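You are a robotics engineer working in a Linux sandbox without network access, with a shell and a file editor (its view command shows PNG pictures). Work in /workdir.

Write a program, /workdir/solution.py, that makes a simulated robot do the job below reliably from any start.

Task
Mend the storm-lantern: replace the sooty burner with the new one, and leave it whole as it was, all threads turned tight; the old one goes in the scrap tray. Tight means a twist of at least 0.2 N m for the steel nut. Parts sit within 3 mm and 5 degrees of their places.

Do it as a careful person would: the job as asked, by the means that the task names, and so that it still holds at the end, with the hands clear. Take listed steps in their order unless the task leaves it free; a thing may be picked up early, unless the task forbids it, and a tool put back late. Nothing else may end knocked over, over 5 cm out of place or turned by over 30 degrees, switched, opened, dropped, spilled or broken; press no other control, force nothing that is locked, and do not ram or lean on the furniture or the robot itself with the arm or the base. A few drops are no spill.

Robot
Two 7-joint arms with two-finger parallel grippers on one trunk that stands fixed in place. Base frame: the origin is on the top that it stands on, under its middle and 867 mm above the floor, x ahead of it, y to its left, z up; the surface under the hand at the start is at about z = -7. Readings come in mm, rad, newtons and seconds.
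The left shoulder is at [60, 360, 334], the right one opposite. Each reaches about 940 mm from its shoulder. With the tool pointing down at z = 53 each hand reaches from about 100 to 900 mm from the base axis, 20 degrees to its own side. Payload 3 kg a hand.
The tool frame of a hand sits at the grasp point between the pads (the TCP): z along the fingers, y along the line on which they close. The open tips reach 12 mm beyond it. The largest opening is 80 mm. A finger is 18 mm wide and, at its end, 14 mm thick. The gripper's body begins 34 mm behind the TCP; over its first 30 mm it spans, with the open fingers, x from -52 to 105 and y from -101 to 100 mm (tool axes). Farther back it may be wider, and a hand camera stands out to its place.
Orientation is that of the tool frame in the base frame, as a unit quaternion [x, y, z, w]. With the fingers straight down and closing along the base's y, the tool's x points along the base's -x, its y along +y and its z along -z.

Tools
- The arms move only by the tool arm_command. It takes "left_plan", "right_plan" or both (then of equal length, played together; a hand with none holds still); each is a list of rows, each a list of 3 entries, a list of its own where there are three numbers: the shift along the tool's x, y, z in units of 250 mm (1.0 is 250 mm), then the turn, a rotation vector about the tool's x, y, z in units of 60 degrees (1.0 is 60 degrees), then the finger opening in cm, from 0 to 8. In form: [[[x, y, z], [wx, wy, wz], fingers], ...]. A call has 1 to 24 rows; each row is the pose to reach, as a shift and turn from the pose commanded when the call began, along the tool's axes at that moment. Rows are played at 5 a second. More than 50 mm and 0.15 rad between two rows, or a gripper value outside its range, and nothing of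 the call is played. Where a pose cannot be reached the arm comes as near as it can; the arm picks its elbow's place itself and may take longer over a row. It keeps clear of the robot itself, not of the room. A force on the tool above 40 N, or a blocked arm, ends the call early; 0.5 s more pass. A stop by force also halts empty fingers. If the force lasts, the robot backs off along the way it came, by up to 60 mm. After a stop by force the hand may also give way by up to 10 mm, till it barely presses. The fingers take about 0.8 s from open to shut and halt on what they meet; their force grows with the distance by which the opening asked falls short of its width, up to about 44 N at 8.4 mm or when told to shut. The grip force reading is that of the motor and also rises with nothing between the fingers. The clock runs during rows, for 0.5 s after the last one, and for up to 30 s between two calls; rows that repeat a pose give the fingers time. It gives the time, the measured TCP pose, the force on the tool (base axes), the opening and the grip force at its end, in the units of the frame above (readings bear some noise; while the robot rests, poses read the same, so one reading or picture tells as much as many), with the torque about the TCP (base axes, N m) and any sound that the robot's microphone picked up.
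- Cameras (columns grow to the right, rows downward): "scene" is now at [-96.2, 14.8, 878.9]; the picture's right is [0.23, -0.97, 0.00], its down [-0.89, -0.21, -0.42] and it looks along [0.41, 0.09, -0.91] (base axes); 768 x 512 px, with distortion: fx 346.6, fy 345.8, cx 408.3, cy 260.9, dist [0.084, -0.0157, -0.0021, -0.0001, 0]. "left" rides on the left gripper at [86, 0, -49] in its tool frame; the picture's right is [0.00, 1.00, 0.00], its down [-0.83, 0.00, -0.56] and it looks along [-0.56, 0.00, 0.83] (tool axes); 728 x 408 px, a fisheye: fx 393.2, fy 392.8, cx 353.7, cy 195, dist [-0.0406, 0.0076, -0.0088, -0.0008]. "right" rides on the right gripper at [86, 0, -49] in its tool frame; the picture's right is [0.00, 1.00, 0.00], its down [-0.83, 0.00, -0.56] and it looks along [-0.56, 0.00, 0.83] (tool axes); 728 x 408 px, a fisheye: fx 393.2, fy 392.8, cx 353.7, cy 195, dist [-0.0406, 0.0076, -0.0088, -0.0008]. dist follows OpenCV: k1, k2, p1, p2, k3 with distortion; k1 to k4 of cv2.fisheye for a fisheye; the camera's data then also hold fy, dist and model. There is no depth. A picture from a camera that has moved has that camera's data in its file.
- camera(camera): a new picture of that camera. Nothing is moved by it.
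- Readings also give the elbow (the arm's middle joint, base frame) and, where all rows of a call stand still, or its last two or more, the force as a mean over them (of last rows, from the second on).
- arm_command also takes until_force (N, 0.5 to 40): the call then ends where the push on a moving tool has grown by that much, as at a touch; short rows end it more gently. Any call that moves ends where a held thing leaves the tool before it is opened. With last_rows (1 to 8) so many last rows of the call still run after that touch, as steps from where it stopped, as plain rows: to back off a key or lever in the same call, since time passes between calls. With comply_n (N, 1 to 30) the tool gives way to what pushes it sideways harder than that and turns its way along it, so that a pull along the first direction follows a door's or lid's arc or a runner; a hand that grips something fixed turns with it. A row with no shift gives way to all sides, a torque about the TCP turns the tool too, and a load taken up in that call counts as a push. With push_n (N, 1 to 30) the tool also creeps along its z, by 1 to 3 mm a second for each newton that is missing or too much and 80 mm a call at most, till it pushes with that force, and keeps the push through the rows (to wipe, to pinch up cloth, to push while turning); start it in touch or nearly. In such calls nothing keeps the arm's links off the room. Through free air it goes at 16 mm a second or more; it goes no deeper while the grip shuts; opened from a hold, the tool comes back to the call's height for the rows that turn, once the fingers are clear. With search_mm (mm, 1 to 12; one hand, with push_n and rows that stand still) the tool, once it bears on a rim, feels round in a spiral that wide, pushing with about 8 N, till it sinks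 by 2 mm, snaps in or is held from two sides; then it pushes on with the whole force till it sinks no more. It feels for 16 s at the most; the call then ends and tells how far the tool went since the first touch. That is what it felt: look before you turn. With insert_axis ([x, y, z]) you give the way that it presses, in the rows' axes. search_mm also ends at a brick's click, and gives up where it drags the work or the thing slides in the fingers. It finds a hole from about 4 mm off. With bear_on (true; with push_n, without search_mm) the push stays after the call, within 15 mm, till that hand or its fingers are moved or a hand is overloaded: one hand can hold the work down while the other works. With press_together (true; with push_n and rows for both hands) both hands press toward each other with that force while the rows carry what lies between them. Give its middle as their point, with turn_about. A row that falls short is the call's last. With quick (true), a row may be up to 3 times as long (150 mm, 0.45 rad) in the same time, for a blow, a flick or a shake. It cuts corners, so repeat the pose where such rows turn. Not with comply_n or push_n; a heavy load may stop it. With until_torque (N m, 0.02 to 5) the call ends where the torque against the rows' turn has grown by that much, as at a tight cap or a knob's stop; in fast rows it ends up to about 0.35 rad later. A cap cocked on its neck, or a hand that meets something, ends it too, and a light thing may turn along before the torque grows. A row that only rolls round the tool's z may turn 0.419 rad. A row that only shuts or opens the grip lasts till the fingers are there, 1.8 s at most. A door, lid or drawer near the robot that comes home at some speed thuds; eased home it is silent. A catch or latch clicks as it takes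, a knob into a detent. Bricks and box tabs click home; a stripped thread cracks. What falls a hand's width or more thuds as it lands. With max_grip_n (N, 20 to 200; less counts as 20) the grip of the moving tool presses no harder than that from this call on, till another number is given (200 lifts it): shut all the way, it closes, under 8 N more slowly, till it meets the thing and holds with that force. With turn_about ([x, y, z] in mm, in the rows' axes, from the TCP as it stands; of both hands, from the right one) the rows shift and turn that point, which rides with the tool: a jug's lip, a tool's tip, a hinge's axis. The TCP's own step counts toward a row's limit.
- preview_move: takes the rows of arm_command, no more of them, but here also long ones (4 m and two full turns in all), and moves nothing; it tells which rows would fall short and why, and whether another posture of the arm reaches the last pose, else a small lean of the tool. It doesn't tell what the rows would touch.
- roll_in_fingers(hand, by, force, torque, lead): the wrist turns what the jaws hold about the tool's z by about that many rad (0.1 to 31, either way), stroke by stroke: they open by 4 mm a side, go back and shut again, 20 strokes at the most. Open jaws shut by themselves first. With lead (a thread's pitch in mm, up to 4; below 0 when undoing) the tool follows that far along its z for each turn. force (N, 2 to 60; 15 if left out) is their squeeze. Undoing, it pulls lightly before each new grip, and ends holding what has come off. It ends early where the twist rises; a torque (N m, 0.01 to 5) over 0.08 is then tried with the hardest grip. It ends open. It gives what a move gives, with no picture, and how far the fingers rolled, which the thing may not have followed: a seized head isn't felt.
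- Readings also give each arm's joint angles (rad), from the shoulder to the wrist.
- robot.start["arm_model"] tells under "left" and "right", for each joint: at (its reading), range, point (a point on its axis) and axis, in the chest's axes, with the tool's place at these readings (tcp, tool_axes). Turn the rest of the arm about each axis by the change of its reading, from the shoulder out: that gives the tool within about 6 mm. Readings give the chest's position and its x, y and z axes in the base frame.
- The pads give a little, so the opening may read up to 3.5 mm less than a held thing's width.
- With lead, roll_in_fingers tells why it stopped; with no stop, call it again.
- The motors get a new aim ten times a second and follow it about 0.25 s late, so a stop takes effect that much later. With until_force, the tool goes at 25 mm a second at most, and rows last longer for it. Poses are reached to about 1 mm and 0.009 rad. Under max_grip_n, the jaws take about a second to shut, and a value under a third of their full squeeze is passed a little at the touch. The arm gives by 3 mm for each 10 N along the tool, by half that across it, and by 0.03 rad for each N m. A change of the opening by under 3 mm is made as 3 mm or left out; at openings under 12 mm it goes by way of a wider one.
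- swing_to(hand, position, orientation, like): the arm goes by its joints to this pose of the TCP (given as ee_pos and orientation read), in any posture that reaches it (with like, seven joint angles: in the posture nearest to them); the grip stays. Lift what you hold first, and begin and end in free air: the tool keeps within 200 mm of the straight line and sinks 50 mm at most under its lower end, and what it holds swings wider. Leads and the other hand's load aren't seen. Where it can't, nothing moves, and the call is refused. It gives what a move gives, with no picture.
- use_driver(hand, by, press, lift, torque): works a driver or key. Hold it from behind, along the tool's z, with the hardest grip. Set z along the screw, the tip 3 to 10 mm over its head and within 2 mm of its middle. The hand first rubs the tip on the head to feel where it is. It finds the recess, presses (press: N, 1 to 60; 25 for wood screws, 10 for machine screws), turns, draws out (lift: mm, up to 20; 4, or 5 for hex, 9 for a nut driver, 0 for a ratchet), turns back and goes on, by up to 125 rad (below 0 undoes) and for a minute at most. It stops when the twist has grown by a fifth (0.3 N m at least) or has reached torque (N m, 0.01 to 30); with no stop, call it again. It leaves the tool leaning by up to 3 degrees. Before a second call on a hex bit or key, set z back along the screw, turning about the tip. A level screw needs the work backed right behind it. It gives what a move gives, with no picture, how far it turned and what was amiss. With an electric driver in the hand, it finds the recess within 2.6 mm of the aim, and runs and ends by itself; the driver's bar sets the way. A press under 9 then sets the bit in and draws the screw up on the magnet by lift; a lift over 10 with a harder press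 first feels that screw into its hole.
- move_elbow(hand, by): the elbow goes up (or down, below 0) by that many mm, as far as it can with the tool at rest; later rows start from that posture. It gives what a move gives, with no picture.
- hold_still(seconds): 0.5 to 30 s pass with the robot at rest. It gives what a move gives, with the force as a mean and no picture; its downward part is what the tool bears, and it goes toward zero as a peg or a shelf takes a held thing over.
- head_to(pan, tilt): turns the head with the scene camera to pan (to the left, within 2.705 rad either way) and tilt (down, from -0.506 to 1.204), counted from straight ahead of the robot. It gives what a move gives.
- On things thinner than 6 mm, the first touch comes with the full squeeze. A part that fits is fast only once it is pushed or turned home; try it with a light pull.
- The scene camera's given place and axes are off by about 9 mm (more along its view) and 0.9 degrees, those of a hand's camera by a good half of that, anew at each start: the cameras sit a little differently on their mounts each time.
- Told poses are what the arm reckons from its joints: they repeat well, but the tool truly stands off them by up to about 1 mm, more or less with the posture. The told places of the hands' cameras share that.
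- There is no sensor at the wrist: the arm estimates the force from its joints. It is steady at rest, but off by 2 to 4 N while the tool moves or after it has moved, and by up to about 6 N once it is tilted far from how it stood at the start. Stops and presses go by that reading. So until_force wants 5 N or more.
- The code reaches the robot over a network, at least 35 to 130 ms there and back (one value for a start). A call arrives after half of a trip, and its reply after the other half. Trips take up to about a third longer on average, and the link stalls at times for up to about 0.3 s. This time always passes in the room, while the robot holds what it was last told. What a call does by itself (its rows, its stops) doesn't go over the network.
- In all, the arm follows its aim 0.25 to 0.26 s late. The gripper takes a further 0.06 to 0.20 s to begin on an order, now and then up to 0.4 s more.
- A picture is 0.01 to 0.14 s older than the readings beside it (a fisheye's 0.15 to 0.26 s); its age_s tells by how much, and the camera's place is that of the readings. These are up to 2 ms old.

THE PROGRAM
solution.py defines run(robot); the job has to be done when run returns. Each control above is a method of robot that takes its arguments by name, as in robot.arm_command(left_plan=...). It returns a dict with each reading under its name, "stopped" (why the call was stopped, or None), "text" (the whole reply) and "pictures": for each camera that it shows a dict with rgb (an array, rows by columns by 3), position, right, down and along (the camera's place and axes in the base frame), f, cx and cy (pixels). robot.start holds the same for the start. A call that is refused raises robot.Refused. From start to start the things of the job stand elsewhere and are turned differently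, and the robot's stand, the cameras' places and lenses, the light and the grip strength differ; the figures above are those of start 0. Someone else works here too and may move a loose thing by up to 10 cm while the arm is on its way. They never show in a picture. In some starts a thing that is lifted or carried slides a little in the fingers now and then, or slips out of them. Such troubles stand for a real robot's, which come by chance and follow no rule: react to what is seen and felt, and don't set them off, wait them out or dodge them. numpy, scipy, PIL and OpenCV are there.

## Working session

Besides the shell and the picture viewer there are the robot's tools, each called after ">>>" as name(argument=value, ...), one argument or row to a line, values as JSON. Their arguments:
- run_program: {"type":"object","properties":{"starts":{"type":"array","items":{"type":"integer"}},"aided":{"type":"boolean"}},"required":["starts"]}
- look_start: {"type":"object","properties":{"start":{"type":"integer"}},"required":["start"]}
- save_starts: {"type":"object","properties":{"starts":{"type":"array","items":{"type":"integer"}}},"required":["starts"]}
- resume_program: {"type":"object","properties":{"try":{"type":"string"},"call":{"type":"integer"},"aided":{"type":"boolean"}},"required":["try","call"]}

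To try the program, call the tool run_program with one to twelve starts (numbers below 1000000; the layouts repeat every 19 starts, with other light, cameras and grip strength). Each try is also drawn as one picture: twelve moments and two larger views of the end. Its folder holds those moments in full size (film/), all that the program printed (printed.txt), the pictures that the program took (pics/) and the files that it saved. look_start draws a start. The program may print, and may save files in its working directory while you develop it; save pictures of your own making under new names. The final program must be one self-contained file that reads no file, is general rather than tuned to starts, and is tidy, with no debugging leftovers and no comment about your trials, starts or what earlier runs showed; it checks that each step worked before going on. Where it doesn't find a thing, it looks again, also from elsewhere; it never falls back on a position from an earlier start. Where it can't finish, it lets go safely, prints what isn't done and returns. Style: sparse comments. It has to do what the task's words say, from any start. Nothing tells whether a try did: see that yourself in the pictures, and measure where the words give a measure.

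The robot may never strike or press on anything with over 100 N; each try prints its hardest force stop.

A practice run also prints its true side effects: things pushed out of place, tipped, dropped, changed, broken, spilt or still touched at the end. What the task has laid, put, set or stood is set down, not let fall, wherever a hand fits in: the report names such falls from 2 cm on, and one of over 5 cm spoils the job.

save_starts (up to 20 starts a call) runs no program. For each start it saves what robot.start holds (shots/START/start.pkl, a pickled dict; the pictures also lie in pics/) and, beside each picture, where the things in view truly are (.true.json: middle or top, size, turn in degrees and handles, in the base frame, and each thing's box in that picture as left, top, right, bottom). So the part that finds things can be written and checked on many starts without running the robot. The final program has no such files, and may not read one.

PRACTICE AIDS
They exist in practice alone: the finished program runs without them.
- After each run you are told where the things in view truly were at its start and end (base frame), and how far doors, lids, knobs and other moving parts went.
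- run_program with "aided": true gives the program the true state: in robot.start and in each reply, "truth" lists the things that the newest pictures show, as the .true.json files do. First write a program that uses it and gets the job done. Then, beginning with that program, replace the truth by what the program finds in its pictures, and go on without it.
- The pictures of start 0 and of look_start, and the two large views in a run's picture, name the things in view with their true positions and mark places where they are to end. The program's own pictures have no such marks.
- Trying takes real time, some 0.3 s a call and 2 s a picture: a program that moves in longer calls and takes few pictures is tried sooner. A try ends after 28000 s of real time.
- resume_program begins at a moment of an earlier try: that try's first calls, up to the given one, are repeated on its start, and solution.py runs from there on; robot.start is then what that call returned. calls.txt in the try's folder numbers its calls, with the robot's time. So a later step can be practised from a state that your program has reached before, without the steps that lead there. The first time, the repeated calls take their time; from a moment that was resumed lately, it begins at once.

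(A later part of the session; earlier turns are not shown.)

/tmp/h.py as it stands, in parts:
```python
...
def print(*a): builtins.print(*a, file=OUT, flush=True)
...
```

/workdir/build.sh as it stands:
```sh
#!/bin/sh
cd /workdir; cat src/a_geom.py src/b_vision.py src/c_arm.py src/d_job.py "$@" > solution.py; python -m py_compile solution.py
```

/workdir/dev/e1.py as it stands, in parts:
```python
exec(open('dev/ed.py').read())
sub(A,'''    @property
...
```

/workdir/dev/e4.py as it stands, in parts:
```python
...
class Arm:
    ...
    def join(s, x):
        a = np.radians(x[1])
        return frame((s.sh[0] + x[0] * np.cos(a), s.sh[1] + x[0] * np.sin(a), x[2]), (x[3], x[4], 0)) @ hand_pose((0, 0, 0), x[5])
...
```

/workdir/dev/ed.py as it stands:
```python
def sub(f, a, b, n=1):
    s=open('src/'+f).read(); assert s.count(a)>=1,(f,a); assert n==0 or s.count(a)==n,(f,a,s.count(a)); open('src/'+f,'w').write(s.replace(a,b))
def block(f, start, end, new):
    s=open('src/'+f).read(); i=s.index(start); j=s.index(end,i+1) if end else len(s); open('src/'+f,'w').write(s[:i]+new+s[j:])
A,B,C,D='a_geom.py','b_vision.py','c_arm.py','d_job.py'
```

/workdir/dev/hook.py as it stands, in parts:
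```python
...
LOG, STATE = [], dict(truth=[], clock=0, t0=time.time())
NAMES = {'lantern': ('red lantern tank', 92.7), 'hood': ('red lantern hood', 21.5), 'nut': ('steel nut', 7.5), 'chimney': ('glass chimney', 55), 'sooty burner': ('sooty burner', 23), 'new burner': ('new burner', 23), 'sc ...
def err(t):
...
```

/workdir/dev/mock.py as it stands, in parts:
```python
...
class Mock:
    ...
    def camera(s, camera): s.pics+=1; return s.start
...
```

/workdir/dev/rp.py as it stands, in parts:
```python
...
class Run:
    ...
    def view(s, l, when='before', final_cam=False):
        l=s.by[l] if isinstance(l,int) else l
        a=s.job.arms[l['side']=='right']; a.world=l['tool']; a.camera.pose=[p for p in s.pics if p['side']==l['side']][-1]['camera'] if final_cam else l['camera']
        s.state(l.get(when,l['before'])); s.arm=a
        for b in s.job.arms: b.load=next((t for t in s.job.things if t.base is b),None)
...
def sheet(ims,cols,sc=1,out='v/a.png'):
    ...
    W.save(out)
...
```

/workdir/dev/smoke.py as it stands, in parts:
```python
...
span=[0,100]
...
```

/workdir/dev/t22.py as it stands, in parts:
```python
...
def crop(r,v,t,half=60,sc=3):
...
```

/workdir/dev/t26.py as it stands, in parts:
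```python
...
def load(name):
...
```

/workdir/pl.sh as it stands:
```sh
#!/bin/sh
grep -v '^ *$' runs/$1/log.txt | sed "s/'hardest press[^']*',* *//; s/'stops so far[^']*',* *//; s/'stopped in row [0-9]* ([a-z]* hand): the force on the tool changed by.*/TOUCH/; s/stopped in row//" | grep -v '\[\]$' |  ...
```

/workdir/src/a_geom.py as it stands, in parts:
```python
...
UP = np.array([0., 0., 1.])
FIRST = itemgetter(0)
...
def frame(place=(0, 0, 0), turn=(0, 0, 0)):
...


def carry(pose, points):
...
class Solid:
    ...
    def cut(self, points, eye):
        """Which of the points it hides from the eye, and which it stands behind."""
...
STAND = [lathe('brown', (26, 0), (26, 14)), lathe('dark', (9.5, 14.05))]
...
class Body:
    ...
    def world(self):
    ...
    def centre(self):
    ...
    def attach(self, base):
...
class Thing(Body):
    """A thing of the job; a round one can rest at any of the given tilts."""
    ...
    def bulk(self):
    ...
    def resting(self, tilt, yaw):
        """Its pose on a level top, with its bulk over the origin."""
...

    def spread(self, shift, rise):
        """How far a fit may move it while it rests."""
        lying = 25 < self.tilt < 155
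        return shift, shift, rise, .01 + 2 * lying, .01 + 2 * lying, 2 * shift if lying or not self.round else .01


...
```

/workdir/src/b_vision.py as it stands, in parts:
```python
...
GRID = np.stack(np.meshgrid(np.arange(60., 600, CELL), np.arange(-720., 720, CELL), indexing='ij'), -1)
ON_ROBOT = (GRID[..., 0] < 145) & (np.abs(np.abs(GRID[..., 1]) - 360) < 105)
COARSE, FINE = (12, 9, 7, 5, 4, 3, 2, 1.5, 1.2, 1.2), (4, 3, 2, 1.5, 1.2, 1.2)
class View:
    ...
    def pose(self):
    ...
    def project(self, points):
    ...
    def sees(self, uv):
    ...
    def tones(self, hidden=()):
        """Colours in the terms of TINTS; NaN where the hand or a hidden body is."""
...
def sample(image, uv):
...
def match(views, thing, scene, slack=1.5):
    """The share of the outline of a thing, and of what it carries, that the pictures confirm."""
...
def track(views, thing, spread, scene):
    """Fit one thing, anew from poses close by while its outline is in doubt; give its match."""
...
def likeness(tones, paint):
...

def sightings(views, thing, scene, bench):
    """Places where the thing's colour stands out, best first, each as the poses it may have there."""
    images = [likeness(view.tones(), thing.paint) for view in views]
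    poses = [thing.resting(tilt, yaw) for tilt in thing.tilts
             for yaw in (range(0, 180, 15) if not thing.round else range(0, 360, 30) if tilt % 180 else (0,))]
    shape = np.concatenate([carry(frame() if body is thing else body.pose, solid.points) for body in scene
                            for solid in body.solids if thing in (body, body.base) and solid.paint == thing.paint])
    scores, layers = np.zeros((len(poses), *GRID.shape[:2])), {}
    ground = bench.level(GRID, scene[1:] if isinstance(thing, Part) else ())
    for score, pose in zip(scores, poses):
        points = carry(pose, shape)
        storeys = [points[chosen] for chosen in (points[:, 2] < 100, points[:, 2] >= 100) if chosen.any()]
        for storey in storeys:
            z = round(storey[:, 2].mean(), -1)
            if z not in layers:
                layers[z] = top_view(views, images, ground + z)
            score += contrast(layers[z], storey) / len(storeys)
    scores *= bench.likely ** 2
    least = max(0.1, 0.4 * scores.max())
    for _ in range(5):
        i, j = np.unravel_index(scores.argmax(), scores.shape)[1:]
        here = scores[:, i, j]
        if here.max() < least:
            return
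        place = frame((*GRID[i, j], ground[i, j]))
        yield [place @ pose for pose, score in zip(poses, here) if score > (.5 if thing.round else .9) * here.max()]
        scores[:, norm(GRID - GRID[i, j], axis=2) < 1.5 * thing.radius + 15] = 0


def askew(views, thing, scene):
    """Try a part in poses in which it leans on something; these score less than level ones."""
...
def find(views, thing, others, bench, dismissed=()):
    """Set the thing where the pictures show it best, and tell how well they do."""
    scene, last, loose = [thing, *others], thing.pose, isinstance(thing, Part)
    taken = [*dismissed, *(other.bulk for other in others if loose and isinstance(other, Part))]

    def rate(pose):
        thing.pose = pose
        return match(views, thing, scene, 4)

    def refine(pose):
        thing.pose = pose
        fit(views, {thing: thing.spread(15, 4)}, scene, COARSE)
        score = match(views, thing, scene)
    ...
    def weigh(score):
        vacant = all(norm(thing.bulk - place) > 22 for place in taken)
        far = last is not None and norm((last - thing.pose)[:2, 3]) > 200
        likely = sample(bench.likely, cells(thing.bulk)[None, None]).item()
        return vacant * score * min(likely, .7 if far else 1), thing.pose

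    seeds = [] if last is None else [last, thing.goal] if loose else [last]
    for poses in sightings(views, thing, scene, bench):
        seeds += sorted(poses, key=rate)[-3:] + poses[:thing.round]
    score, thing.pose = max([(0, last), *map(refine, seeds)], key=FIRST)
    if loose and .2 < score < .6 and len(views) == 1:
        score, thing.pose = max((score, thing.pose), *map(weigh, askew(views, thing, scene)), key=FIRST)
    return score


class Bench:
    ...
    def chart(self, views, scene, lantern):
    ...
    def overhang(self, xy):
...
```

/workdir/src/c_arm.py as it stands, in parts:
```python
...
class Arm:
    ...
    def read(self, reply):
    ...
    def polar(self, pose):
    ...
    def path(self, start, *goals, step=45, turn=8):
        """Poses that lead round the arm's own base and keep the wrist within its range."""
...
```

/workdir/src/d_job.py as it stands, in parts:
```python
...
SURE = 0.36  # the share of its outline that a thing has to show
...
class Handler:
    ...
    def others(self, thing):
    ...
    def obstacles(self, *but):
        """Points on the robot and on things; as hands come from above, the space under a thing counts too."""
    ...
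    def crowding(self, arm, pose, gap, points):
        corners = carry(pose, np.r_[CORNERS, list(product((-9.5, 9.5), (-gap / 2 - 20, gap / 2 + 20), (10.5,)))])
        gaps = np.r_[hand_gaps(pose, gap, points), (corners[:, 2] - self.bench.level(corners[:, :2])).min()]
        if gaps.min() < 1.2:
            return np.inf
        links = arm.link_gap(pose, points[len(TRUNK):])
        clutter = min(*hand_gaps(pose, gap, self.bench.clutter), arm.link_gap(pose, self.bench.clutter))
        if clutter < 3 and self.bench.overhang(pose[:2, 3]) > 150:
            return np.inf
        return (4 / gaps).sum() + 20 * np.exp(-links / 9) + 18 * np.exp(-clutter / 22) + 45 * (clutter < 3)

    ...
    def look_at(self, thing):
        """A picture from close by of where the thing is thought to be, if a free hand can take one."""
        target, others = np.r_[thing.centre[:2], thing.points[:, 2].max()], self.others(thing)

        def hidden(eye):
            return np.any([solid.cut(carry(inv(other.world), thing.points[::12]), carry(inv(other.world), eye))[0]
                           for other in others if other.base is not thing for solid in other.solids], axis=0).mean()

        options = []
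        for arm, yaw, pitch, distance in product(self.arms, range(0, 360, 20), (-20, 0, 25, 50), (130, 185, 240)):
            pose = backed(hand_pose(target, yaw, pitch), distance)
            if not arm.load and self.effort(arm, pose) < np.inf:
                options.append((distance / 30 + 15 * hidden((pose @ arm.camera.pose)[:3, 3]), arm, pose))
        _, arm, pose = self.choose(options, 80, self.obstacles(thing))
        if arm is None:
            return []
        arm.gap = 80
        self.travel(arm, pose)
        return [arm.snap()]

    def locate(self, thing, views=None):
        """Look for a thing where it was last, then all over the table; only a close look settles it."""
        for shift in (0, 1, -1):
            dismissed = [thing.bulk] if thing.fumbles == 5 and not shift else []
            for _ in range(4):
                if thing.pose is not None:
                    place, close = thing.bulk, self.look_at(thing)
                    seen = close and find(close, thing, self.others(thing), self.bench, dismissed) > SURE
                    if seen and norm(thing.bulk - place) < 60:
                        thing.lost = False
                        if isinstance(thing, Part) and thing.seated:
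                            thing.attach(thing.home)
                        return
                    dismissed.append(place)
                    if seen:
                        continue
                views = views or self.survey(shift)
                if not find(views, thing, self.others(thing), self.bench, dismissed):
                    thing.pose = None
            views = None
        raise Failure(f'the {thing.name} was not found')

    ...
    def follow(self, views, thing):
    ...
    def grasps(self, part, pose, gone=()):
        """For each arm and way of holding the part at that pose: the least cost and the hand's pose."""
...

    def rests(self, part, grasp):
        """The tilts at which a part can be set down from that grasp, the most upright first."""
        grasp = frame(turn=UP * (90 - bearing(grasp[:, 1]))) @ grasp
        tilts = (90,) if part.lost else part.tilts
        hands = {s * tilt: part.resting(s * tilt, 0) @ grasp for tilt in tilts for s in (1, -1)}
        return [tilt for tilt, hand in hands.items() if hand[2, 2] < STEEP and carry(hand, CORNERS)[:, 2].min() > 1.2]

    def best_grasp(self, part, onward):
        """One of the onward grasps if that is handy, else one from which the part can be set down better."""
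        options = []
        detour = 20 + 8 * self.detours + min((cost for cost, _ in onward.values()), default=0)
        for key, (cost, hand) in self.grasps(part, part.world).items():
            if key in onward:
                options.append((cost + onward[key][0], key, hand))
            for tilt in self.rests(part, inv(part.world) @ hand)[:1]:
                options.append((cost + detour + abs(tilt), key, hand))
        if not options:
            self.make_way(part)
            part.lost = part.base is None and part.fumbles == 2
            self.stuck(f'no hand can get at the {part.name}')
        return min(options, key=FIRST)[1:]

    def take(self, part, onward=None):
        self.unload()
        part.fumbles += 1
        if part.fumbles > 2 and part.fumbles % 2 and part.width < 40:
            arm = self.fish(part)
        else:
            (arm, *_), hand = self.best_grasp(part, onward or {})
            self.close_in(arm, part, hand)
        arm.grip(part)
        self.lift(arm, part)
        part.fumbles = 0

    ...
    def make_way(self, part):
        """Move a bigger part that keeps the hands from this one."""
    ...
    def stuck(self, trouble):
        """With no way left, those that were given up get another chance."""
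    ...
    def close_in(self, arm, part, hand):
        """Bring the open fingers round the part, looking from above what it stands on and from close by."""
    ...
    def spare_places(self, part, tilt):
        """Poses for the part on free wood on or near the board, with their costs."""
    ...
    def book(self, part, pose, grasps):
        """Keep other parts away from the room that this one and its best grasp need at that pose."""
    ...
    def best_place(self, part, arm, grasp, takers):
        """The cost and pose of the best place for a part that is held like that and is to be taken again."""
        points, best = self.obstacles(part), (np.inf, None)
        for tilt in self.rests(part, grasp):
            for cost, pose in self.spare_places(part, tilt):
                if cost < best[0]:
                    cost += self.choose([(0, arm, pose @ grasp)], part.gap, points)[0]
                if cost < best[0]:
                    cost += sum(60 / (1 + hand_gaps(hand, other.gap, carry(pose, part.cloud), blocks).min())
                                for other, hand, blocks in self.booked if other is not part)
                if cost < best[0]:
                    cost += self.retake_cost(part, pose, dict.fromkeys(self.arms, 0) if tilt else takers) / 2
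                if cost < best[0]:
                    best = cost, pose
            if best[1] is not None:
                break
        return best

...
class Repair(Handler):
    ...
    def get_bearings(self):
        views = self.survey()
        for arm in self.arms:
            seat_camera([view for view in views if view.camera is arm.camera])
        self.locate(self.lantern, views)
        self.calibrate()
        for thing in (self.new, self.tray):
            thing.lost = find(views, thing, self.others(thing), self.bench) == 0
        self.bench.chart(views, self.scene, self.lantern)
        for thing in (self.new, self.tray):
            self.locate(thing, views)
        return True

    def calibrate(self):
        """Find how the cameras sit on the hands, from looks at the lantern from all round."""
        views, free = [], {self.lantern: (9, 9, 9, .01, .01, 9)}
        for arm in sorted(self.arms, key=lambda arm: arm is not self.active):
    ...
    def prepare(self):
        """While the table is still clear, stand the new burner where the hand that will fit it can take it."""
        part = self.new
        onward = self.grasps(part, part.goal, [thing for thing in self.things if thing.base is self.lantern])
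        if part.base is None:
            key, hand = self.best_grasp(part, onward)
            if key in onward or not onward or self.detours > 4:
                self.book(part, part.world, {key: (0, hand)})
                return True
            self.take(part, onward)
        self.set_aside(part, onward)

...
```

```bash
cd /workdir && cat > /tmp/e.py <<'E'
exec(open('dev/ed.py').read())
sub(D,"""        self.bench.chart(views, self.scene, self.lantern)
        for thing in (self.new, self.tray):
            self.locate(thing, views)
""","""        self.bench.chart(views, self.scene, self.lantern)
        for thing in (self.new, self.tray):
            self.locate(thing, views)
        stand = Thing('burner stand', STAND, tilts=(0,))
        if find(views, stand, self.scene, self.bench) > .3 and self.bench.overhang(stand.bulk[:2]) < 0:
            stand.lost = False
            self.things.append(stand)
""")
sub(B,"def sightings(",'''def hue_match(view, tones, thing):
    """How well the better half of the thing's bulk shows its colour."""
    solid = thing.solids[0]
    uv = view.project(carry(thing.world, .7 * solid.cloud + .3 * solid.middle))
    like = likeness(sample(tones, uv[None]), thing.paint)[0, view.sees(uv)]
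    like = np.sort(like[np.isfinite(like)])
    return like[len(like) // 2:].mean() if len(like) else 0


def sightings(''')
E
python /tmp/e.py; cat > dev/t34.py <<'E'
__name__='x'
exec(open('dev/t22.py').read())
import re,os
part=int(sys.argv[1]); out=[]
NM={'nut':'steel nut','sooty burner':'sooty burner','new burner':'new burner','chimney':'glass chimney'}
for d in sorted(glob.glob('runs/02*_start*')+glob.glob('runs/01[6-9]_start*'))[part::2]:
    if not os.path.exists(d+'/log.pkl'): continue
    F=re.findall(r'find #(\d+) 1 s\S+ (nut|sooty burner|new burner|chimney)',open(d+'/log.txt').read())
    F=[f for k,f in enumerate(F) if [g[1] for g in F[:k]].count(f[1])<3]
    if len(F)<2: continue
    r=Run(d[5:]); j=r.job
    for n,nm in F[1:]:
        if int(n) not in r.by: continue
        for t in (j.nuts[0],j.nuts[1],j.sooty,j.new,j.chimney):
            v=r.view(int(n)); tones=v.tones()
            T=[np.array(x['centre']) for x in v.l['truth'] if x['name']==NM[t.name] and 'centre' in x]
            pos=t.name==nm and t.lost
            if not pos and (t is j.nuts[1] or t is j.chimney or int(n)%2): continue
            t.attach(None); t.lost=True
            s=find([v],t,j.others(t),j.bench,[] if pos else T)
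            if s<.2: continue
            e=min([norm(t.bulk-c) for c in T]+[999])
            out.append((d[5:],int(n),t.name,pos,e,s,hue_match(v,tones,t),t.tilt,crop(r,v,t,50,1)[1]))
pickle.dump(out,open(f'/tmp/bm{part}.pkl','wb'))
E
(timeout 560 python dev/t34.py 0 > /tmp/a.txt 2>&1 & timeout 560 python dev/t34.py 1 > /tmp/b.txt 2>&1; wait); tail -n 3 /tmp/a.txt /tmp/b.txt; ls /tmp/bm*
```

```text
==> /tmp/a.txt <==

==> /tmp/b.txt <==
/tmp/bm0.pkl
/tmp/bm1.pkl
```

```bash
cd /workdir && cat > dev/t35.py <<'E'
import pickle,numpy as np
O=sum((pickle.load(open(f'/tmp/bm{k}.pkl','rb')) for k in (0,1)),[])
for nm in ('nut','sooty burner','new burner','chimney'):
    P=sorted((int(100*o[6]),int(100*o[5])) for o in O if o[2]==nm and o[4]<16); N=sorted(((int(100*o[5]),int(100*o[6])) for o in O if o[2]==nm and o[4]>=16 and o[5]>.3),reverse=True)
    print(nm,'POS hue/score',' '.join('%d/%d'%p for p in P)); print('   NEG hue/score',' '.join('%d/%d'%p[::-1] for p in N))
E
python dev/t35.py
```

```text
nut POS hue/score 86/77 89/78 91/61 91/70 92/63 92/75 93/63 93/66 94/60 94/75 94/81 95/62 95/65 95/68 95/71 95/72 96/68 96/76 98/66
   NEG hue/score 80/73 85/58 85/58 87/51 70/49 69/47 90/45 83/43 81/40 91/39 92/38 86/36 67/36 93/34 48/34 5/34 92/33 91/31
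sooty burner POS hue/score 83/51 85/55 85/60 86/59 87/57 88/61 89/51 89/56 90/48 91/51 91/55 93/61 93/85 94/63 95/49 95/52 95/65 96/45 96/48 96/57 96/68 96/70 98/46 98/46
   NEG hue/score 55/47 92/41 74/39 45/36 41/36 70/35 53/35 40/35 42/34 91/33 76/33 83/32 40/32 81/31 77/31 0/31 23/30
new burner POS hue/score 80/64 83/64 84/63 86/65 86/68 87/63 89/65 90/66 91/61 91/66 92/58 92/63 93/57 93/63 93/70 95/50 96/43 96/64 98/53
   NEG hue/score 26/30
chimney POS hue/score 32/70 76/63
   NEG hue/score 
```

```bash
cd /workdir && python - <<'E'
exec(open('dev/rp.py').read())
O=sum((pickle.load(open(f'/tmp/bm{k}.pkl','rb')) for k in (0,1)),[])
N=sorted([o for o in O if o[4]>=16 and o[5]>.34],key=lambda o:(o[2],-o[5])); ims=[]
for o in N:
    im=o[8].resize((170,170)); ImageDraw.Draw(im).text((2,2),'%s %d %s\ns%.2f t%.0f e%.0f'%(o[0],o[1],o[2][:5],o[5],o[7],o[4]),fill=(255,255,0)); ims.append(im)
sheet(ims,7)
E
```

```text
(no output)
```

View /workdir/v/a.png

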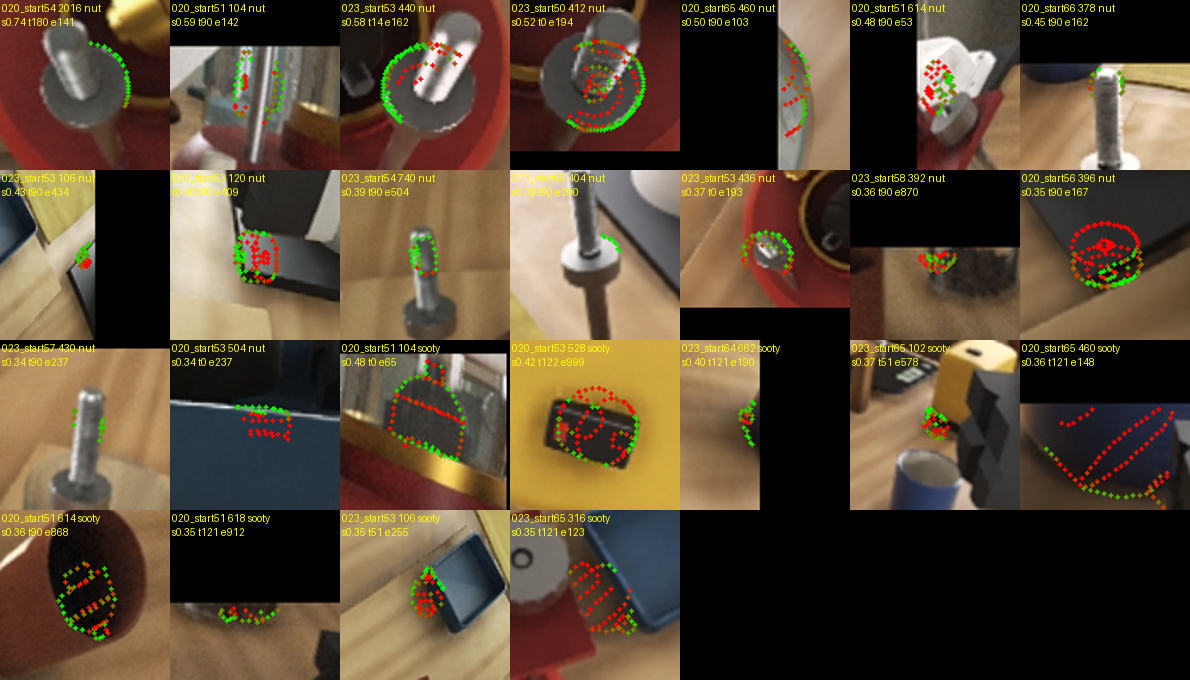

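```bash
cd /workdir && cat > /tmp/e.py <<'E'
exec(open('dev/ed.py').read())
block(B,"def hue_match(","def sightings(",'''def masked(points, eye, bodies):
    """Which of the points the bodies hide from the eye."""
    return np.any([solid.cut(carry(inv(body.world), points), carry(inv(body.world), eye))[0]
                   for body in bodies for solid in body.solids], axis=0)


def hue_match(view, tones, thing, others):
    """How well the better half of the thing's bulk shows its colour."""
    points = carry(thing.world, .7 * thing.solids[0].cloud + .3 * thing.solids[0].middle)
    uv = view.project(points)
    like = np.nan_to_num(likeness(sample(tones, uv[None]), thing.paint)[0])
    like *= view.sees(uv) & ~masked(points, view.pose[:3, 3], others)
    return np.sort(like)[len(like) // 2:].mean()


''')
sub(B,"""    taken = [*dismissed, *(other.bulk for other in others if loose and isinstance(other, Part))]
""","""    taken = [*dismissed, *(other.bulk for other in others if loose and other.round)]
    tones = [view.tones() for view in views]
""")
sub(B,"""        return vacant * score * min(likely, .7 if far else 1), thing.pose
""","""        if loose and thing.paint != 'glass':
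            score *= min(max(hue_match(*pair, thing, others) for pair in zip(views, tones)) / .7, 1)
        return vacant * score * min(likely, .7 if far else 1) * (1.1 if loose and thing.seated else 1), thing.pose
""")
sub(B,"""map(weigh, askew(views, thing, scene)), key=FIRST)
""","""map(weigh, askew(views, thing, scene)), key=FIRST)
    if last is not None and not thing.round and last[:3, 0] @ thing.pose[:3, 0] < 0:
        thing.pose = thing.pose @ frame(turn=UP * 180)
""")
block(D,"        target, others = np.r_[thing.centre","        options = []","""        target, others = np.r_[thing.centre[:2], thing.points[:, 2].max()], self.others(thing)
        hidden = partial(masked, thing.points[::12], bodies=[other for other in others if other.base is not thing])
""")
sub(D,"15 * hidden((pose @ arm.camera.pose)[:3, 3]), arm","15 * hidden((pose @ arm.camera.pose)[:3, 3]).mean(), arm")
sub(D,"""            dismissed = [thing.bulk] if thing.fumbles == 5 and not shift else []
""","""            dismissed, enough = [thing.bulk] if thing.fumbles == 5 and not shift else [], SURE + .07 * (not shift)
""")
sub(D,"self.bench, dismissed) > SURE\n","self.bench, dismissed) > enough\n")
E
python /tmp/e.py; sed -i 's/hue_match(v,tones,t)/hue_match(v,tones,t,j.others(t))/' dev/t34.py; (timeout 560 python dev/t34.py 0 > /tmp/a.txt 2>&1 & timeout 560 python dev/t34.py 1 > /tmp/b.txt 2>&1; wait); tail -n 3 /tmp/a.txt /tmp/b.txt; python dev/t35.py
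```

```text
==> /tmp/a.txt <==

==> /tmp/b.txt <==
nut POS hue/score 86/77 89/78 91/61 91/77 92/63 92/75 93/63 93/66 94/60 94/75 94/89 95/62 95/65 95/68 95/71 95/72 96/68 96/76 98/66
   NEG hue/score 75/55 86/51 69/47 81/43 81/40 91/39 54/37 78/33 81/32 81/32 91/31 67/31
sooty burner POS hue/score 83/51 85/55 85/66 86/65 87/62 87/64 89/51 89/56 90/48 91/51 91/55 93/67 93/85 94/70 95/49 95/52 95/72 96/45 96/48 96/57 96/75 96/77 98/46 98/46
   NEG hue/score 92/41 55/37 91/33 83/32 71/32 81/31 77/31 75/30
new burner POS hue/score 80/64 83/64 84/63 86/65 86/68 87/63 89/65 90/66 91/61 91/66 92/58 92/63 93/57 93/63 93/70 95/50 96/43 96/64 98/53
   NEG hue/score 
chimney POS hue/score 29/77 68/69
   NEG hue/score 
```

```bash
cd /workdir && cat > dev/t29.py <<'E'
__name__='x'
exec(open('dev/t22.py').read())
r=Run('023_start58'); j=r.job
for n in (494,498,500,539,578,569):
    v=r.view(n); t=[x for x in j.nuts if x.lost or x.base in j.arms]; t=t[0] if t else min(j.nuts,key=lambda x:norm(x.bulk-(324,-273,12))); s=0
    if n==500: 
        try: j.follow([v],t)
        except Setback as e: print(e)
    elif n==569:
        V=[r.view(l) for l in r.pics if 550<l['n']<=569]; s=find(V,t,j.others(t),j.bench); v=min(V,key=lambda v:norm(v.pose[:3,3]-t.bulk))
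    else: s=find([v],t,j.others(t),j.bench)
    ims+=crop(r,v,t,50,3); print(n,t.tilt,t.bulk,s,match([v],t,[t]+j.others(t)))
sheet(ims,4)
# false flips on upright nuts
import re
for name in ('023_start57','023_start64','020_start61','020_start60','020_start68','023_start50','019_start42','023_start53'):
    r=Run(name); j=r.job; o=[]
    for n in re.findall(r'watch #(\d+) . nut [^|\n]*s0\.\d\d\n',open(f'runs/{name}/log.txt').read()):
        v=r.view(int(n)); t=min(j.nuts,key=lambda x:norm(x.bulk-v.tool[:3,3])); a=track([v],t,t.spread(3,2),j.scene); t.pose=t.pose@frame(2*t.solids[0].middle,(180,0,0)); b=track([v],t,t.spread(3,2),j.scene); o.append('%d/%d'%(100*a,100*b))
    print(name,*o)
E
python dev/t29.py
```

```text
494 1.7116933488423052e-05 [ 323.7 -272.8   12.9] 0.6634180053305729 0.6634180053305729
498 179.99929550900512 [ 323.6 -272.3    9.7] 0.6211242832326709 0.6211242832326709
the nut has moved
500 179.9997938834436 [ 324.5 -271.6   10.3] 0 0.7037946786848179
539 90.09361884341384 [ 158.3 -421.     8.1] 0.25978244958928737 0.3711177851275534
578 88.92005380436953 [ 153.9 -419.2    7.6] 0.4131596055527786 0.4131596055527786
569 90.80209660759391 [316.2  77.3  18.3] 0.4108584062502791 0.37866948588932736
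023_start57 77/57 63/44 60/43 62/44 62/46
023_start64 81/62 74/55 81/62 80/61 66/47 68/49
020_start61 69/50 64/45 61/42 67/47
020_start60 65/45 66/48 66/48 57/39
020_start68 78/59 73/55 78/59 62/44
023_start50 81/62 70/51 70/52 71/52 70/50
019_start42 69/50 16/14 56/40 80/59 80/59
023_start53 69/50 73/54 71/52 72/53 68/50
```

View /workdir/v/a.png

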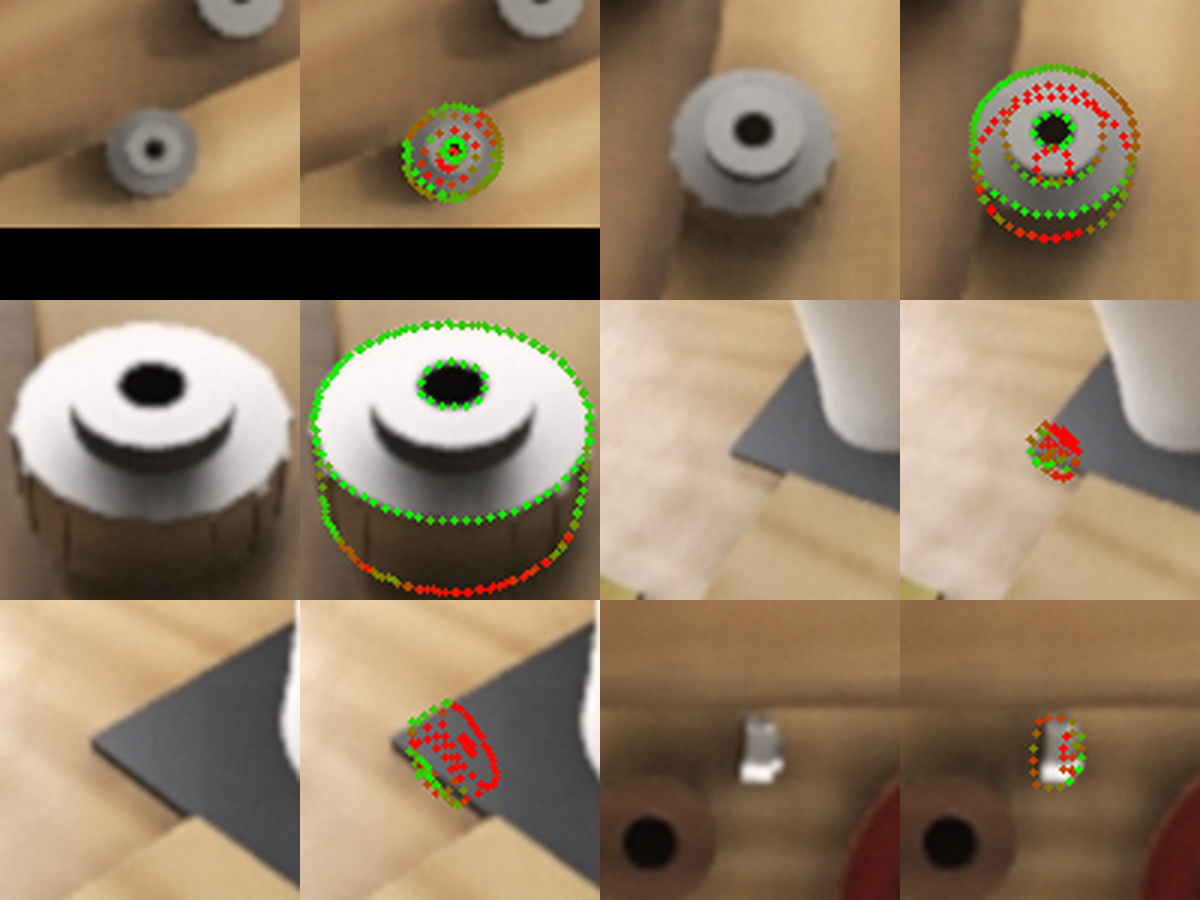

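```bash
cd /workdir && cat > /tmp/e.py <<'E'
exec(open('dev/ed.py').read())
sub(B,"(GRID[..., 0] < 145)","(GRID[..., 0] < 162)")
sub(D,"""        points, best = self.obstacles(part), (np.inf, None)
        for tilt in self.rests(part, grasp):
            for cost, pose in self.spare_places(part, tilt):
                if cost < best[0]:
""","""        points, best = self.obstacles(part), (np.inf, None)
        for tilt in self.rests(part, grasp):
            for cost, pose in self.spare_places(part, tilt) if 1.5 * abs(tilt) < best[0] else ():
                cost += 1.5 * abs(tilt)
                if cost < best[0]:
""")
sub(D,"""                    best = cost, pose
            if best[1] is not None:
                break
""","""                    best = cost, pose
""")
E
python /tmp/e.py; ./pl.sh 023_start62 200 | sed -n '/DROP/,$p' | uniq | head -8; python - <<'E'
exec(open('dev/rp.py').read())
r=Run('023_start62'); j=r.job; v=r.view(r.pics[-1]); t=j.new; print(find([v],t,j.others(t),j.bench),t.bulk,t.world[:3,2]); t.lost=False
for k,(c,h) in j.grasps(t,t.world).items(): print(k[0].side,k[1:],round(c),k[0].polar(h),j.rests(t,inv(t.world)@h))
E
```

```text
 223.5 DROP new burner [173.8 175.9 127.6]
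 231.9 #99 right [173.7 175.4 202.] f [-1.4, -0.6, -1.3] ['heard: thud']
Trying again: the new burner left the fingers
 237.3 find #104 1 s0.53 new burner [110 174 8] err [2. 0.2 -1.5] tilt 121/90
 242.6 find #108 1 s0.44 new burner [110 174 8] err [0.1 1. -3.2] tilt 121/90
 242.6 located #108 new burner [110 174 8] err [0.1 1. -3.2] tilt 121/90 s0.44
Trying again: no hand can get at the new burner
 242.6 DONE #108 prepare [] real 415
0.43918039072659826 [113.7 173.3   7.1] [-0.8  0.4 -0.5]
right (140, 0) 2558 [536.5  84.4   6.3   8.3  17.4 -25.4] [-90, -121]
```

```bash
cd /workdir && cat > /tmp/e.py <<'E'
exec(open('dev/ed.py').read())
sub(D,"        if clutter < 3 and self.bench.overhang(pose[:2, 3]) > 150:","        if links < -12 or clutter < 3 and self.bench.overhang(pose[:2, 3]) > 150:")
sub(D,"""            key, hand = self.best_grasp(part, onward)
            if key in onward or not onward or self.detours > 4:
                self.book(part, part.world, {key: (0, hand)})
                return True
""","""            key, hand = self.best_grasp(part, onward)
            if key and (key in onward or not onward or self.detours > 4):
                self.book(part, part.world, {key: (0, hand)})
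                return True
""")
sub(D,"""        if not options:
            self.make_way(part)
            part.lost = part.base is None and part.fumbles == 2
            self.stuck(f'no hand can get at the {part.name}')
        return min(options, key=FIRST)[1:]
""","""        return min(options, key=FIRST, default=(0, None, None))[1:]
""")
sub(D,"""            (arm, *_), hand = self.best_grasp(part, onward or {})
            self.close_in(arm, part, hand)
""","""            key, hand = self.best_grasp(part, onward or {})
            if not key:
                self.make_way(part)
                part.lost = part.base is None and part.fumbles == 2
                self.stuck(f'no hand can get at the {part.name}')
            arm = key[0]
            self.close_in(arm, part, hand)
""")
E
python /tmp/e.py; cat > /tmp/v.py <<'E'
__name__='x'
exec(open('dev/t22.py').read())
r=Run('023_start62'); j=r.job; t=j.new
for n in (104,108):
    v=r.view(n); s=find([v],t,j.others(t),j.bench); t.lost=False; ims+=crop(r,v,t,50,3); print(s,t.tilt,t.bulk,j.bench.table,[x for x in v.l['truth'] if x['name']=='new burner'])
    c=t.bulk; o=[]
    for yaw in range(0,360,30):
        t.pose=frame((*c[:2],j.bench.table))@t.resting(90,yaw); o.append((track([v],t,t.spread(8,2),j.scene),t.pose))
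    s,t.pose=max(o,key=FIRST); print(s); ims+=crop(r,v,t,50,3)[1:]
sheet(ims,3)
E
python /tmp/v.py
```

```text
0.5320046100954771 121.25570132878536 [115.8 173.    9. ] -9.50712911503903 [{'name': 'new burner', 'centre': [110.0, 174.0, 8.0], 'size': [34.0, 34.0, 46.0], 'yaw': 76.0, 'tilt': 90, 'foot_top_z': [-15.0, 31.0]}]
0.5573407578695851
0.43918039072659826 120.70416549195798 [113.7 173.3   7.1] -9.50712911503903 [{'name': 'new burner', 'centre': [110.0, 174.0, 8.0], 'size': [34.0, 34.0, 46.0], 'yaw': 76.0, 'tilt': 90, 'foot_top_z': [-15.0, 31.0]}]
0.4769170413673924
```

View /workdir/v/a.png

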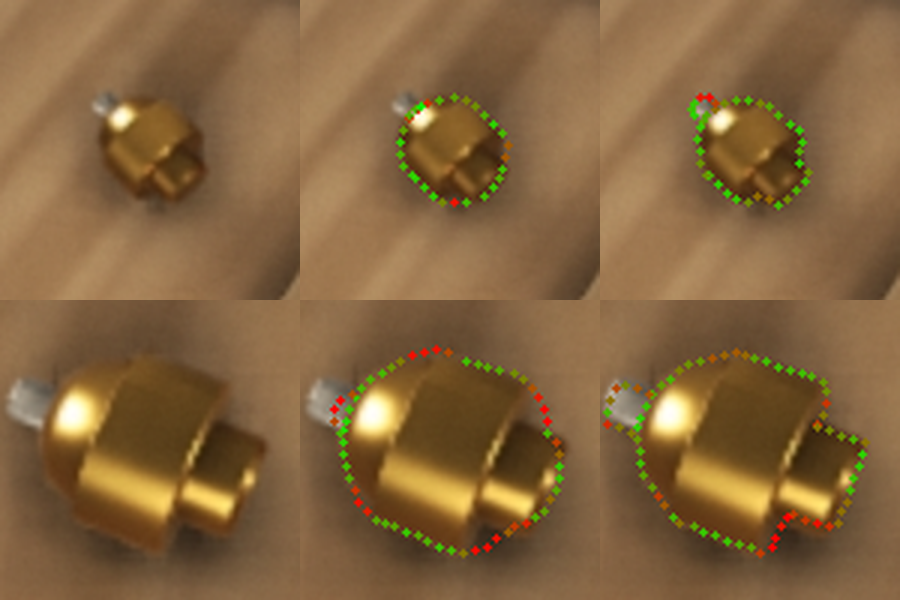

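```bash
cd /workdir && cat > /tmp/e.py <<'E'
exec(open('dev/ed.py').read())
sub(B,"""    poses = [thing.resting(tilt, yaw) for tilt in thing.tilts
             for yaw in (range(0, 180, 15) if not thing.round else range(0, 360, 30) if tilt % 180 else (0,))]
""","""    poses = thing.rests()
""")
sub(A,"""    def spread(self, shift, rise):""","""    def rests(self):
        return [self.resting(tilt, yaw) for tilt in self.tilts
                for yaw in (range(0, 180, 15) if not self.round else range(0, 360, 30) if tilt % 180 else (0,))]

    def spread(self, shift, rise):""")
sub(B,"""def sightings(views, thing, scene, bench):""","""def sightings(views, tones, thing, scene, bench):""")
sub(B,"""    images = [likeness(view.tones(), thing.paint) for view in views]
    poses = thing.rests()
""","""    images, poses = [likeness(image, thing.paint) for image in tones], thing.rests()
""")
sub(B,"sightings(views, thing, scene, bench):","sightings(views, tones, thing, scene, bench):")
sub(B,"""        score, thing.pose = max((score, thing.pose), *map(weigh, askew(views, thing, scene)), key=FIRST)
""","""        place = frame((*thing.bulk[:2], thing.points[:, 2].min()))
        score, thing.pose = max((score, thing.pose), *(refine(place @ pose) for pose in thing.rests()), key=FIRST)
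        score, thing.pose = max((score, thing.pose), *map(weigh, askew(views, thing, scene)), key=FIRST)
""")
sub(D,"def rests(self, part, grasp):","def set_down_tilts(self, part, grasp):")
sub(D,"self.rests(","self.set_down_tilts(",0)
E
python /tmp/e.py; time python /tmp/v.py | cut -c1-80; ./build.sh dev/hook.py; cat dev/mk.sh; (timeout 400 python dev/smoke.py 2>&1 | tail -3; tail -5 /tmp/log.txt | cut -c1-200)
```

```text
0.5689180123195343 89.91816903629322 [114.9 173.5   6.5] -9.50712911503903 [{'na
0.5616762084769918
0.5055783668243795 89.38583864148931 [114.6 174.5   3.4] -9.50712911503903 [{'na
0.47930713760796595
#!/bin/bash
cd /workdir; rm -f /tmp/mock_*; export OMP_NUM_THREADS=1 OPENBLAS_NUM_THREADS=1
printf '%s\n' "$@" | xargs -P2 -I{} sh -c 'FAST=1 python3 dev/mock.py {} > /tmp/mock_{}.txt 2>&1'
for n in "$@"; do tail -n 4 /tmp/mock_$n.txt | sed 's/\[ */[/g; s/  */ /g; s/[lr]+:[a-z ]*\[[-0-9 ]*\] //g' | cut -c1-700; done
  File "<string>", line 1670, in find
  File "<string>", line 1613, in err
KeyError: 'burner stand'
   0.0    swing l [ 1.2 -0.5  0.   1.9 -0.5  1.4  0.2] [ 312 -288  360] 
   0.0    #70 left [ 312.3 -288.9  155.9] f [0.0, 0.2, 0.0] ['']
   0.0   find #70 1 s0.78 scrap tray [ 312 -290   14] err [ 0.9  0.4 -0.2] yaw -148 e0.1
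   0.0  located #70  scrap tray [ 312 -290   14] err [ 0.9  0.4 -0.2] yaw -148 e0.1 s0.78
   0.0 DONE #70 get_bearings [] real 41
real	0m20.530s
user	0m20.266s
sys	0m0.061s
```

```bash
cd /workdir && sed -i "s/'scrap tray': ('scrap tray', 11)}/'scrap tray': ('scrap tray', 11), 'burner stand': ('x', 7)}/" dev/hook.py && ./build.sh dev/hook.py; (timeout 500 python dev/smoke.py 2>&1 | tail -2; grep -E 'Traceback|Error|DONE' /tmp/log.txt | cut -c1-100|head -12); cat dev/mock.py | head -60
```

```text
  File "<string>", line 1341, in attempt
Failure: it went wrong too often
   0.0 DONE #2 draw_back [] real 0
   0.0 DONE #70 get_bearings [] real 39
   0.0 DONE #232 scrap [] real 287
import pickle, sys, json, glob, time
exec(''.join(open('src/'+f).read() for f in ('a_geom.py','b_vision.py','c_arm.py','d_job.py')))
np.set_printoptions(precision=0, suppress=True, linewidth=200)
class Mock:
    class Refused(Exception): pass
    def __init__(s, n):
        s.start=pickle.load(open(f'shots/{n}/start.pkl','rb')); s.rep=dict(s.start); s.t=0; s.calls=0; s.pics=0
        s.T={}
        for f in glob.glob(f'shots/{n}/pics/*.true.json'):
            d=json.load(open(f)); d=d if isinstance(d,list) else d.get('things',d)
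            for t in d: s.T[t['name']]=t
    def arm_command(s, left_plan=None, right_plan=None, until_force=None, **k):
        side='left' if left_plan else 'right'; rows=left_plan or right_plan; s.calls+=1; s.t+=.6+.2*len(rows)
        P=frame(s.rep[side+'_ee_pos'],Rotation.from_quat(s.rep[side+'_orientation']).as_rotvec(degrees=True)); Q=P
        for r in rows:
            N=P@frame(np.array(r[0])*250,np.array(r[1])*60); d,a=apart(Q,N); rv=rotvec(inv(Q)@N)
            assert d<=50 and (a<8.59 or a<24 and norm(rv[:2])<.05),(d,a,rv); Q=N
        if until_force==7 and abs(P[2,3]-Q[2,3]-40)<.1: Q=raised(Q,16)
        s.rep[side+'_ee_pos']=Q[:3,3]; s.rep[side+'_orientation']=Rotation.from_matrix(Q[:3,:3]).as_quat()
        g=round(rows[-1][2]*10); s.rep[side+'_grip_width']=g+14 if g in (12,51,41,19) else g
        s.rep['stopped']='as much as was asked' if until_force==7 else None; s.rep['text']=''
        s.rep[side+'_ft_torque']=[0,0,.4*(g==12 and rows[-1][1][2]>.05)]
        return s.rep
    def preview_move(s, **k): assert len(list(k.values())[0])<=24; return dict(text='')
    def camera(s, camera): s.pics+=1; return s.start
    def hold_still(s, **k): return s.rep
    def swing_to(s, hand, position, orientation, like): s.rep[hand+'_ee_pos']=position; s.rep[hand+'_orientation']=orientation; s.rep[hand+'_joint angles']=like; return s.rep
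    def move_elbow(s, **k): return s.rep
def fit(*a,**k): pass
def match(*a,**k): return 1
def find(views, thing, *a, **k):
    if thing.pose is None:
        if thing.name=='scrap tray': t=M.T['scrap']; thing.pose=frame(np.array(t.get('top',t.get('centre')))-UP*4,UP*t['yaw'])
        else:
            t,h=(M.T['red lantern tank'],92.7) if thing.name=='lantern' else (M.T['new burner'],23)
            thing.pose=frame(t['centre'],UP*t['yaw'])@frame(turn=(0,t['tilt'],0))@frame(-UP*h)
    return 1
def track(*a,**k): return 1
def chart(s, views, scene, lantern):
    import os
    if os.path.exists(f'dev/bench_{n}.pkl'):
        b=pickle.load(open(f'dev/bench_{n}.pkl','rb')); vars(s).update(b if isinstance(b,dict) else vars(b)); return
    s.top=lantern.world[2,3]; s.table=s.top-9; s.board=frame(lantern.world[:3,3]); s.bare=~ON_ROBOT&(GRID[...,0]<500)
Bench.chart=chart
og,ol=Arm.grip,Arm.let_go
def tell(a,w,p):
    pitch=np.degrees(np.arcsin(a.aim[2,0])); m='%s%s:%s%s p%.0f'%(a.side[0],w,p.name[:4],a.aim[:2,3],pitch)+(' t%.0f'%p.tilt if p.tilt>3 else '')
    if out and out[-1][0]==m: out[-1][1]+=1
    else: out.append([m,1])
Arm.grip=lambda a,p,*x:(tell(a,'+',p),og(a,p,*x))[1]; Arm.let_go=lambda a,h:(tell(a,'-',a.load),ol(a,h))[1]
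import os
if os.environ.get('FAST'):
    THREAD_=THREAD
    def fast_unscrew(j,nut):
        if nut.base is j.lantern: nut.turns=0; nut.wind(0)
        return ou(j,nut)
    ou,ord_=Repair.unscrew,Repair.run_down; Repair.unscrew=fast_unscrew
    def fast_run(j,nut):
        if nut.base is j.lantern: nut.turns=5.5; nut.wind(0)
        return ord_(j,nut)
```

```bash
cd /workdir && timeout 570 dev/mk.sh 0 3 4 5 8 11 12 15 16 17
```

```text
Trying again: no hand can get at the new burner
Trying again: no hand can get at the new burner
Stopped: it went wrong too often. Not done: fit the new burner; fit the chimney; fit the hood; put a nut on and run it down; put a nut on and run it down; tighten a nut; tighten a nut; make sure that the new burner sits in its socket; make sure that the new burner sits in its socket; make sure that the sooty burner is still in the tray
0 cpu 201 robot 825 calls 419 pics 115 p20 t90 l-:new [220 -0] p20 t90 p20 t90 l-:new [221 1] p20 t90 p20 t90 l-:new [221 1] p20 t90 p20 t90 l-:new [221 1] p20 t90 p20 t90 l-:new [221 1] p20 t90 l-:nut[340 -80] r-:nut[400 320] p10 r-:hood[360 20] p10 r-:chim[300 260] r-:soot[237 -104] p51 t51 p10 t90 l-:new [181 21] p49 t51 p29 t51 l-:new [181 21] p29 t51 p29 t51 l-:new [181 21] p29 t51 p29 t51 l-:new [181 21] p29 t51 p29 t51 l-:new [181 21] p29 t51 p29 t51 l-:new [181 21] p29 t51 p29 t51 l-:new [181 21] p29 t51 p29 t51 l-:new [181 21] p29 t51 p29 t51 l-:new [181 21] p29 t51 p29 t51 l-:new [181 21] p29 t51 p29 t51 l-:new [181 21] p29 t51 p29 t51 l-:new [181 21] p29 t51 p29 t51 l-:new [181 21
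Trying again: no hand can get at the new burner
Trying again: no hand can get at the new burner
3 cpu 87 robot 681 calls 328 pics 96 p-20 t90 r-:new [300 360] p-20 t90 t90 r-:new [400 -181] p39 t51 p1 t51 l-:new [399 -159] p1 t51 p-1 t51 l-:new [200 -60] p50 l-:nut[380 -140] l-:nut[220 -140] p-10 r-:hood[400 -20] p-10 r-:chim[260 240] r-:soot[300 -153] p51 t51 r-:new [273 106] r-:chim[273 106] p-10 r-:hood[273 106] p-10 l-:nut[259 53] l+:nut[259 53]x2 p10 l-:nut[287 159] p10 l+:nut[287 159]x3 l+:nut[259 53]
Trying again: no hand can get at the new burner
Trying again: no hand can get at the new burner
Stopped: it went wrong too often. Not done: get the new burner ready; undo a nut and set it aside; undo a nut and set it aside; take the hood off; take the chimney off; clear a nut out of the way; clear a nut out of the way; put the sooty burner in the scrap tray; fit the new burner; fit the chimney; fit the hood; put a nut on and run it down; put a nut on and run it down; tighten a nut; tighten a nut; make sure that the new burner sits in its socket; make sure that the new burner sits in its socket; make sure that the sooty burner is still in the tray
4 cpu 53 robot 108 calls 39 pics 27 
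5 cpu 62 robot 498 calls 248 pics 84 l-:nut[320 180] l-:nut[400 -140] l-:hood[400 280] l-:chim[220 -80] l-:soot[296 -145] r-:new [258 32] l-:chim[258 32] l-:hood[258 32] l-:nut[236 -18] l+:nut[236 -18]x2 l-:nut[280 82] l+:nut[280 82]x3 l+:nut[236 -18]
Trying again: no hand can get at the new burner
Trying again: no hand can get at the new burner
Stopped: it went wrong too often. Not done: get the new burner ready; undo a nut and set it aside; undo a nut and set it aside; take the hood off; take the chimney off; clear a nut out of the way; clear a nut out of the way; put the sooty burner in the scrap tray; fit the new burner; fit the chimney; fit the hood; put a nut on and run it down; put a nut on and run it down; tighten a nut; tighten a nut; make sure that the new burner sits in its socket; make sure that the new burner sits in its socket; make sure that the sooty burner is still in the tray
8 cpu 56 robot 104 calls 39 pics 27 
11 cpu 87 robot 615 calls 316 pics 102 p19 t121 r-:new [259 179] p50 t90 p40 t90 r-:new [239 199] p40 t90 p10 t90 r-:new [239 179] p49 t51 p39 t51 r-:new [239 199] p39 t51 p29 t51 r-:new [259 240] p29 t51 r-:nut[360 340] r-:nut[300 280] r-:hood[380 220] r-:chim[400 80] r-:soot[319 -86] p51 t51 p-11 t51 r-:new [260 240] p40 r-:new [260 55] p-10 r-:chim[260 55] p-10 r-:hood[260 55] p10 r-:nut[270 1] p10 r+:nut[270 1]x2 r-:nut[250 109] r+:nut[250 109]x3 r+:nut[270 1]
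Trying again: no hand can get at the new burner
Trying again: no hand can get at the new burner
12 cpu 93 robot 614 calls 307 pics 96 p40 t90 r-:new [300 200] p40 t90 p-20 t90 r-:new [239 119] p-20 t90 p10 t90 r-:new [220 119] p49 t51 p-1 t51 r-:new [220 100] p50 r-:nut[260 200] r-:nut[300 140] l-:hood[360 -340] l-:chim[360 -40] l-:soot[289 -254] l-:new [237 -95] l-:chim[237 -95] l-:hood[237 -95] p-10 r-:nut[268 -141] p-10 r+:nut[268 -141]x2 r-:nut[206 -49] r+:nut[206 -49]x3 r+:nut[268 -141]
15 cpu 72 robot 603 calls 297 pics 93 p9 t121 r-:new [380 -102] p40 t90 t90 r-:new [381 -121] p39 t51 p-1 t51 l-:new [280 -20] p50 l-:nut[360 -40] r-:nut[360 20] r-:hood[200 -20] r-:chim[360 340] r-:soot[279 -159] p51 t51 r-:new [230 151] p-10 r-:chim[230 151] p-10 r-:hood[230 151] r-:nut[216 98] r+:nut[216 98]x2 p-10 r-:nut[244 204] p-10 r+:nut[244 204]x3 r+:nut[216 98]
16 cpu 53 robot 563 calls 274 pics 87 l-:new [380 80] r-:nut[240 200] p30 l-:nut[220 100] p30 p-10 r-:hood[420 240] p-10 r-:chim[260 260] r-:soot[302 125] r-:new [293 372] r-:chim[293 372] p-10 r-:hood[293 372] p-10 r-:nut[287 317] r+:nut[287 317]x2 p10 r-:nut[299 427] p10 p30x3 r+:nut[287 317]
Trying again: no hand can get at the new burner
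Trying again: no hand can get at the new burner
17 cpu 106 robot 753 calls 364 pics 108 p40 t90 l-:new [240 -160] p40 t90 p40 t90 l-:new [242 -160] p40 t90 p40 t90 l-:new [242 -160] p40 t90 p40 t90 l-:new [242 -160] p40 t90 p40 t90 l-:new [242 -160] p40 t90 l-:nut[400 -180] l-:nut[360 280] l-:hood[360 180] l-:chim[380 20] l-:soot[323 -217] p30 t90 l-:new [399 -119] p-9 t51 p-11 t51 r-:new [300 100] p40 p30 r-:new [320 320] p30 r-:new [250 7] r-:chim[250 7] l-:hood[250 7] l-:nut[271 -44] l+:nut[271 -44]x2 p-10 r-:nut[229 58] p-10 r+:nut[229 58]x3 r+:nut[271 -44]
```

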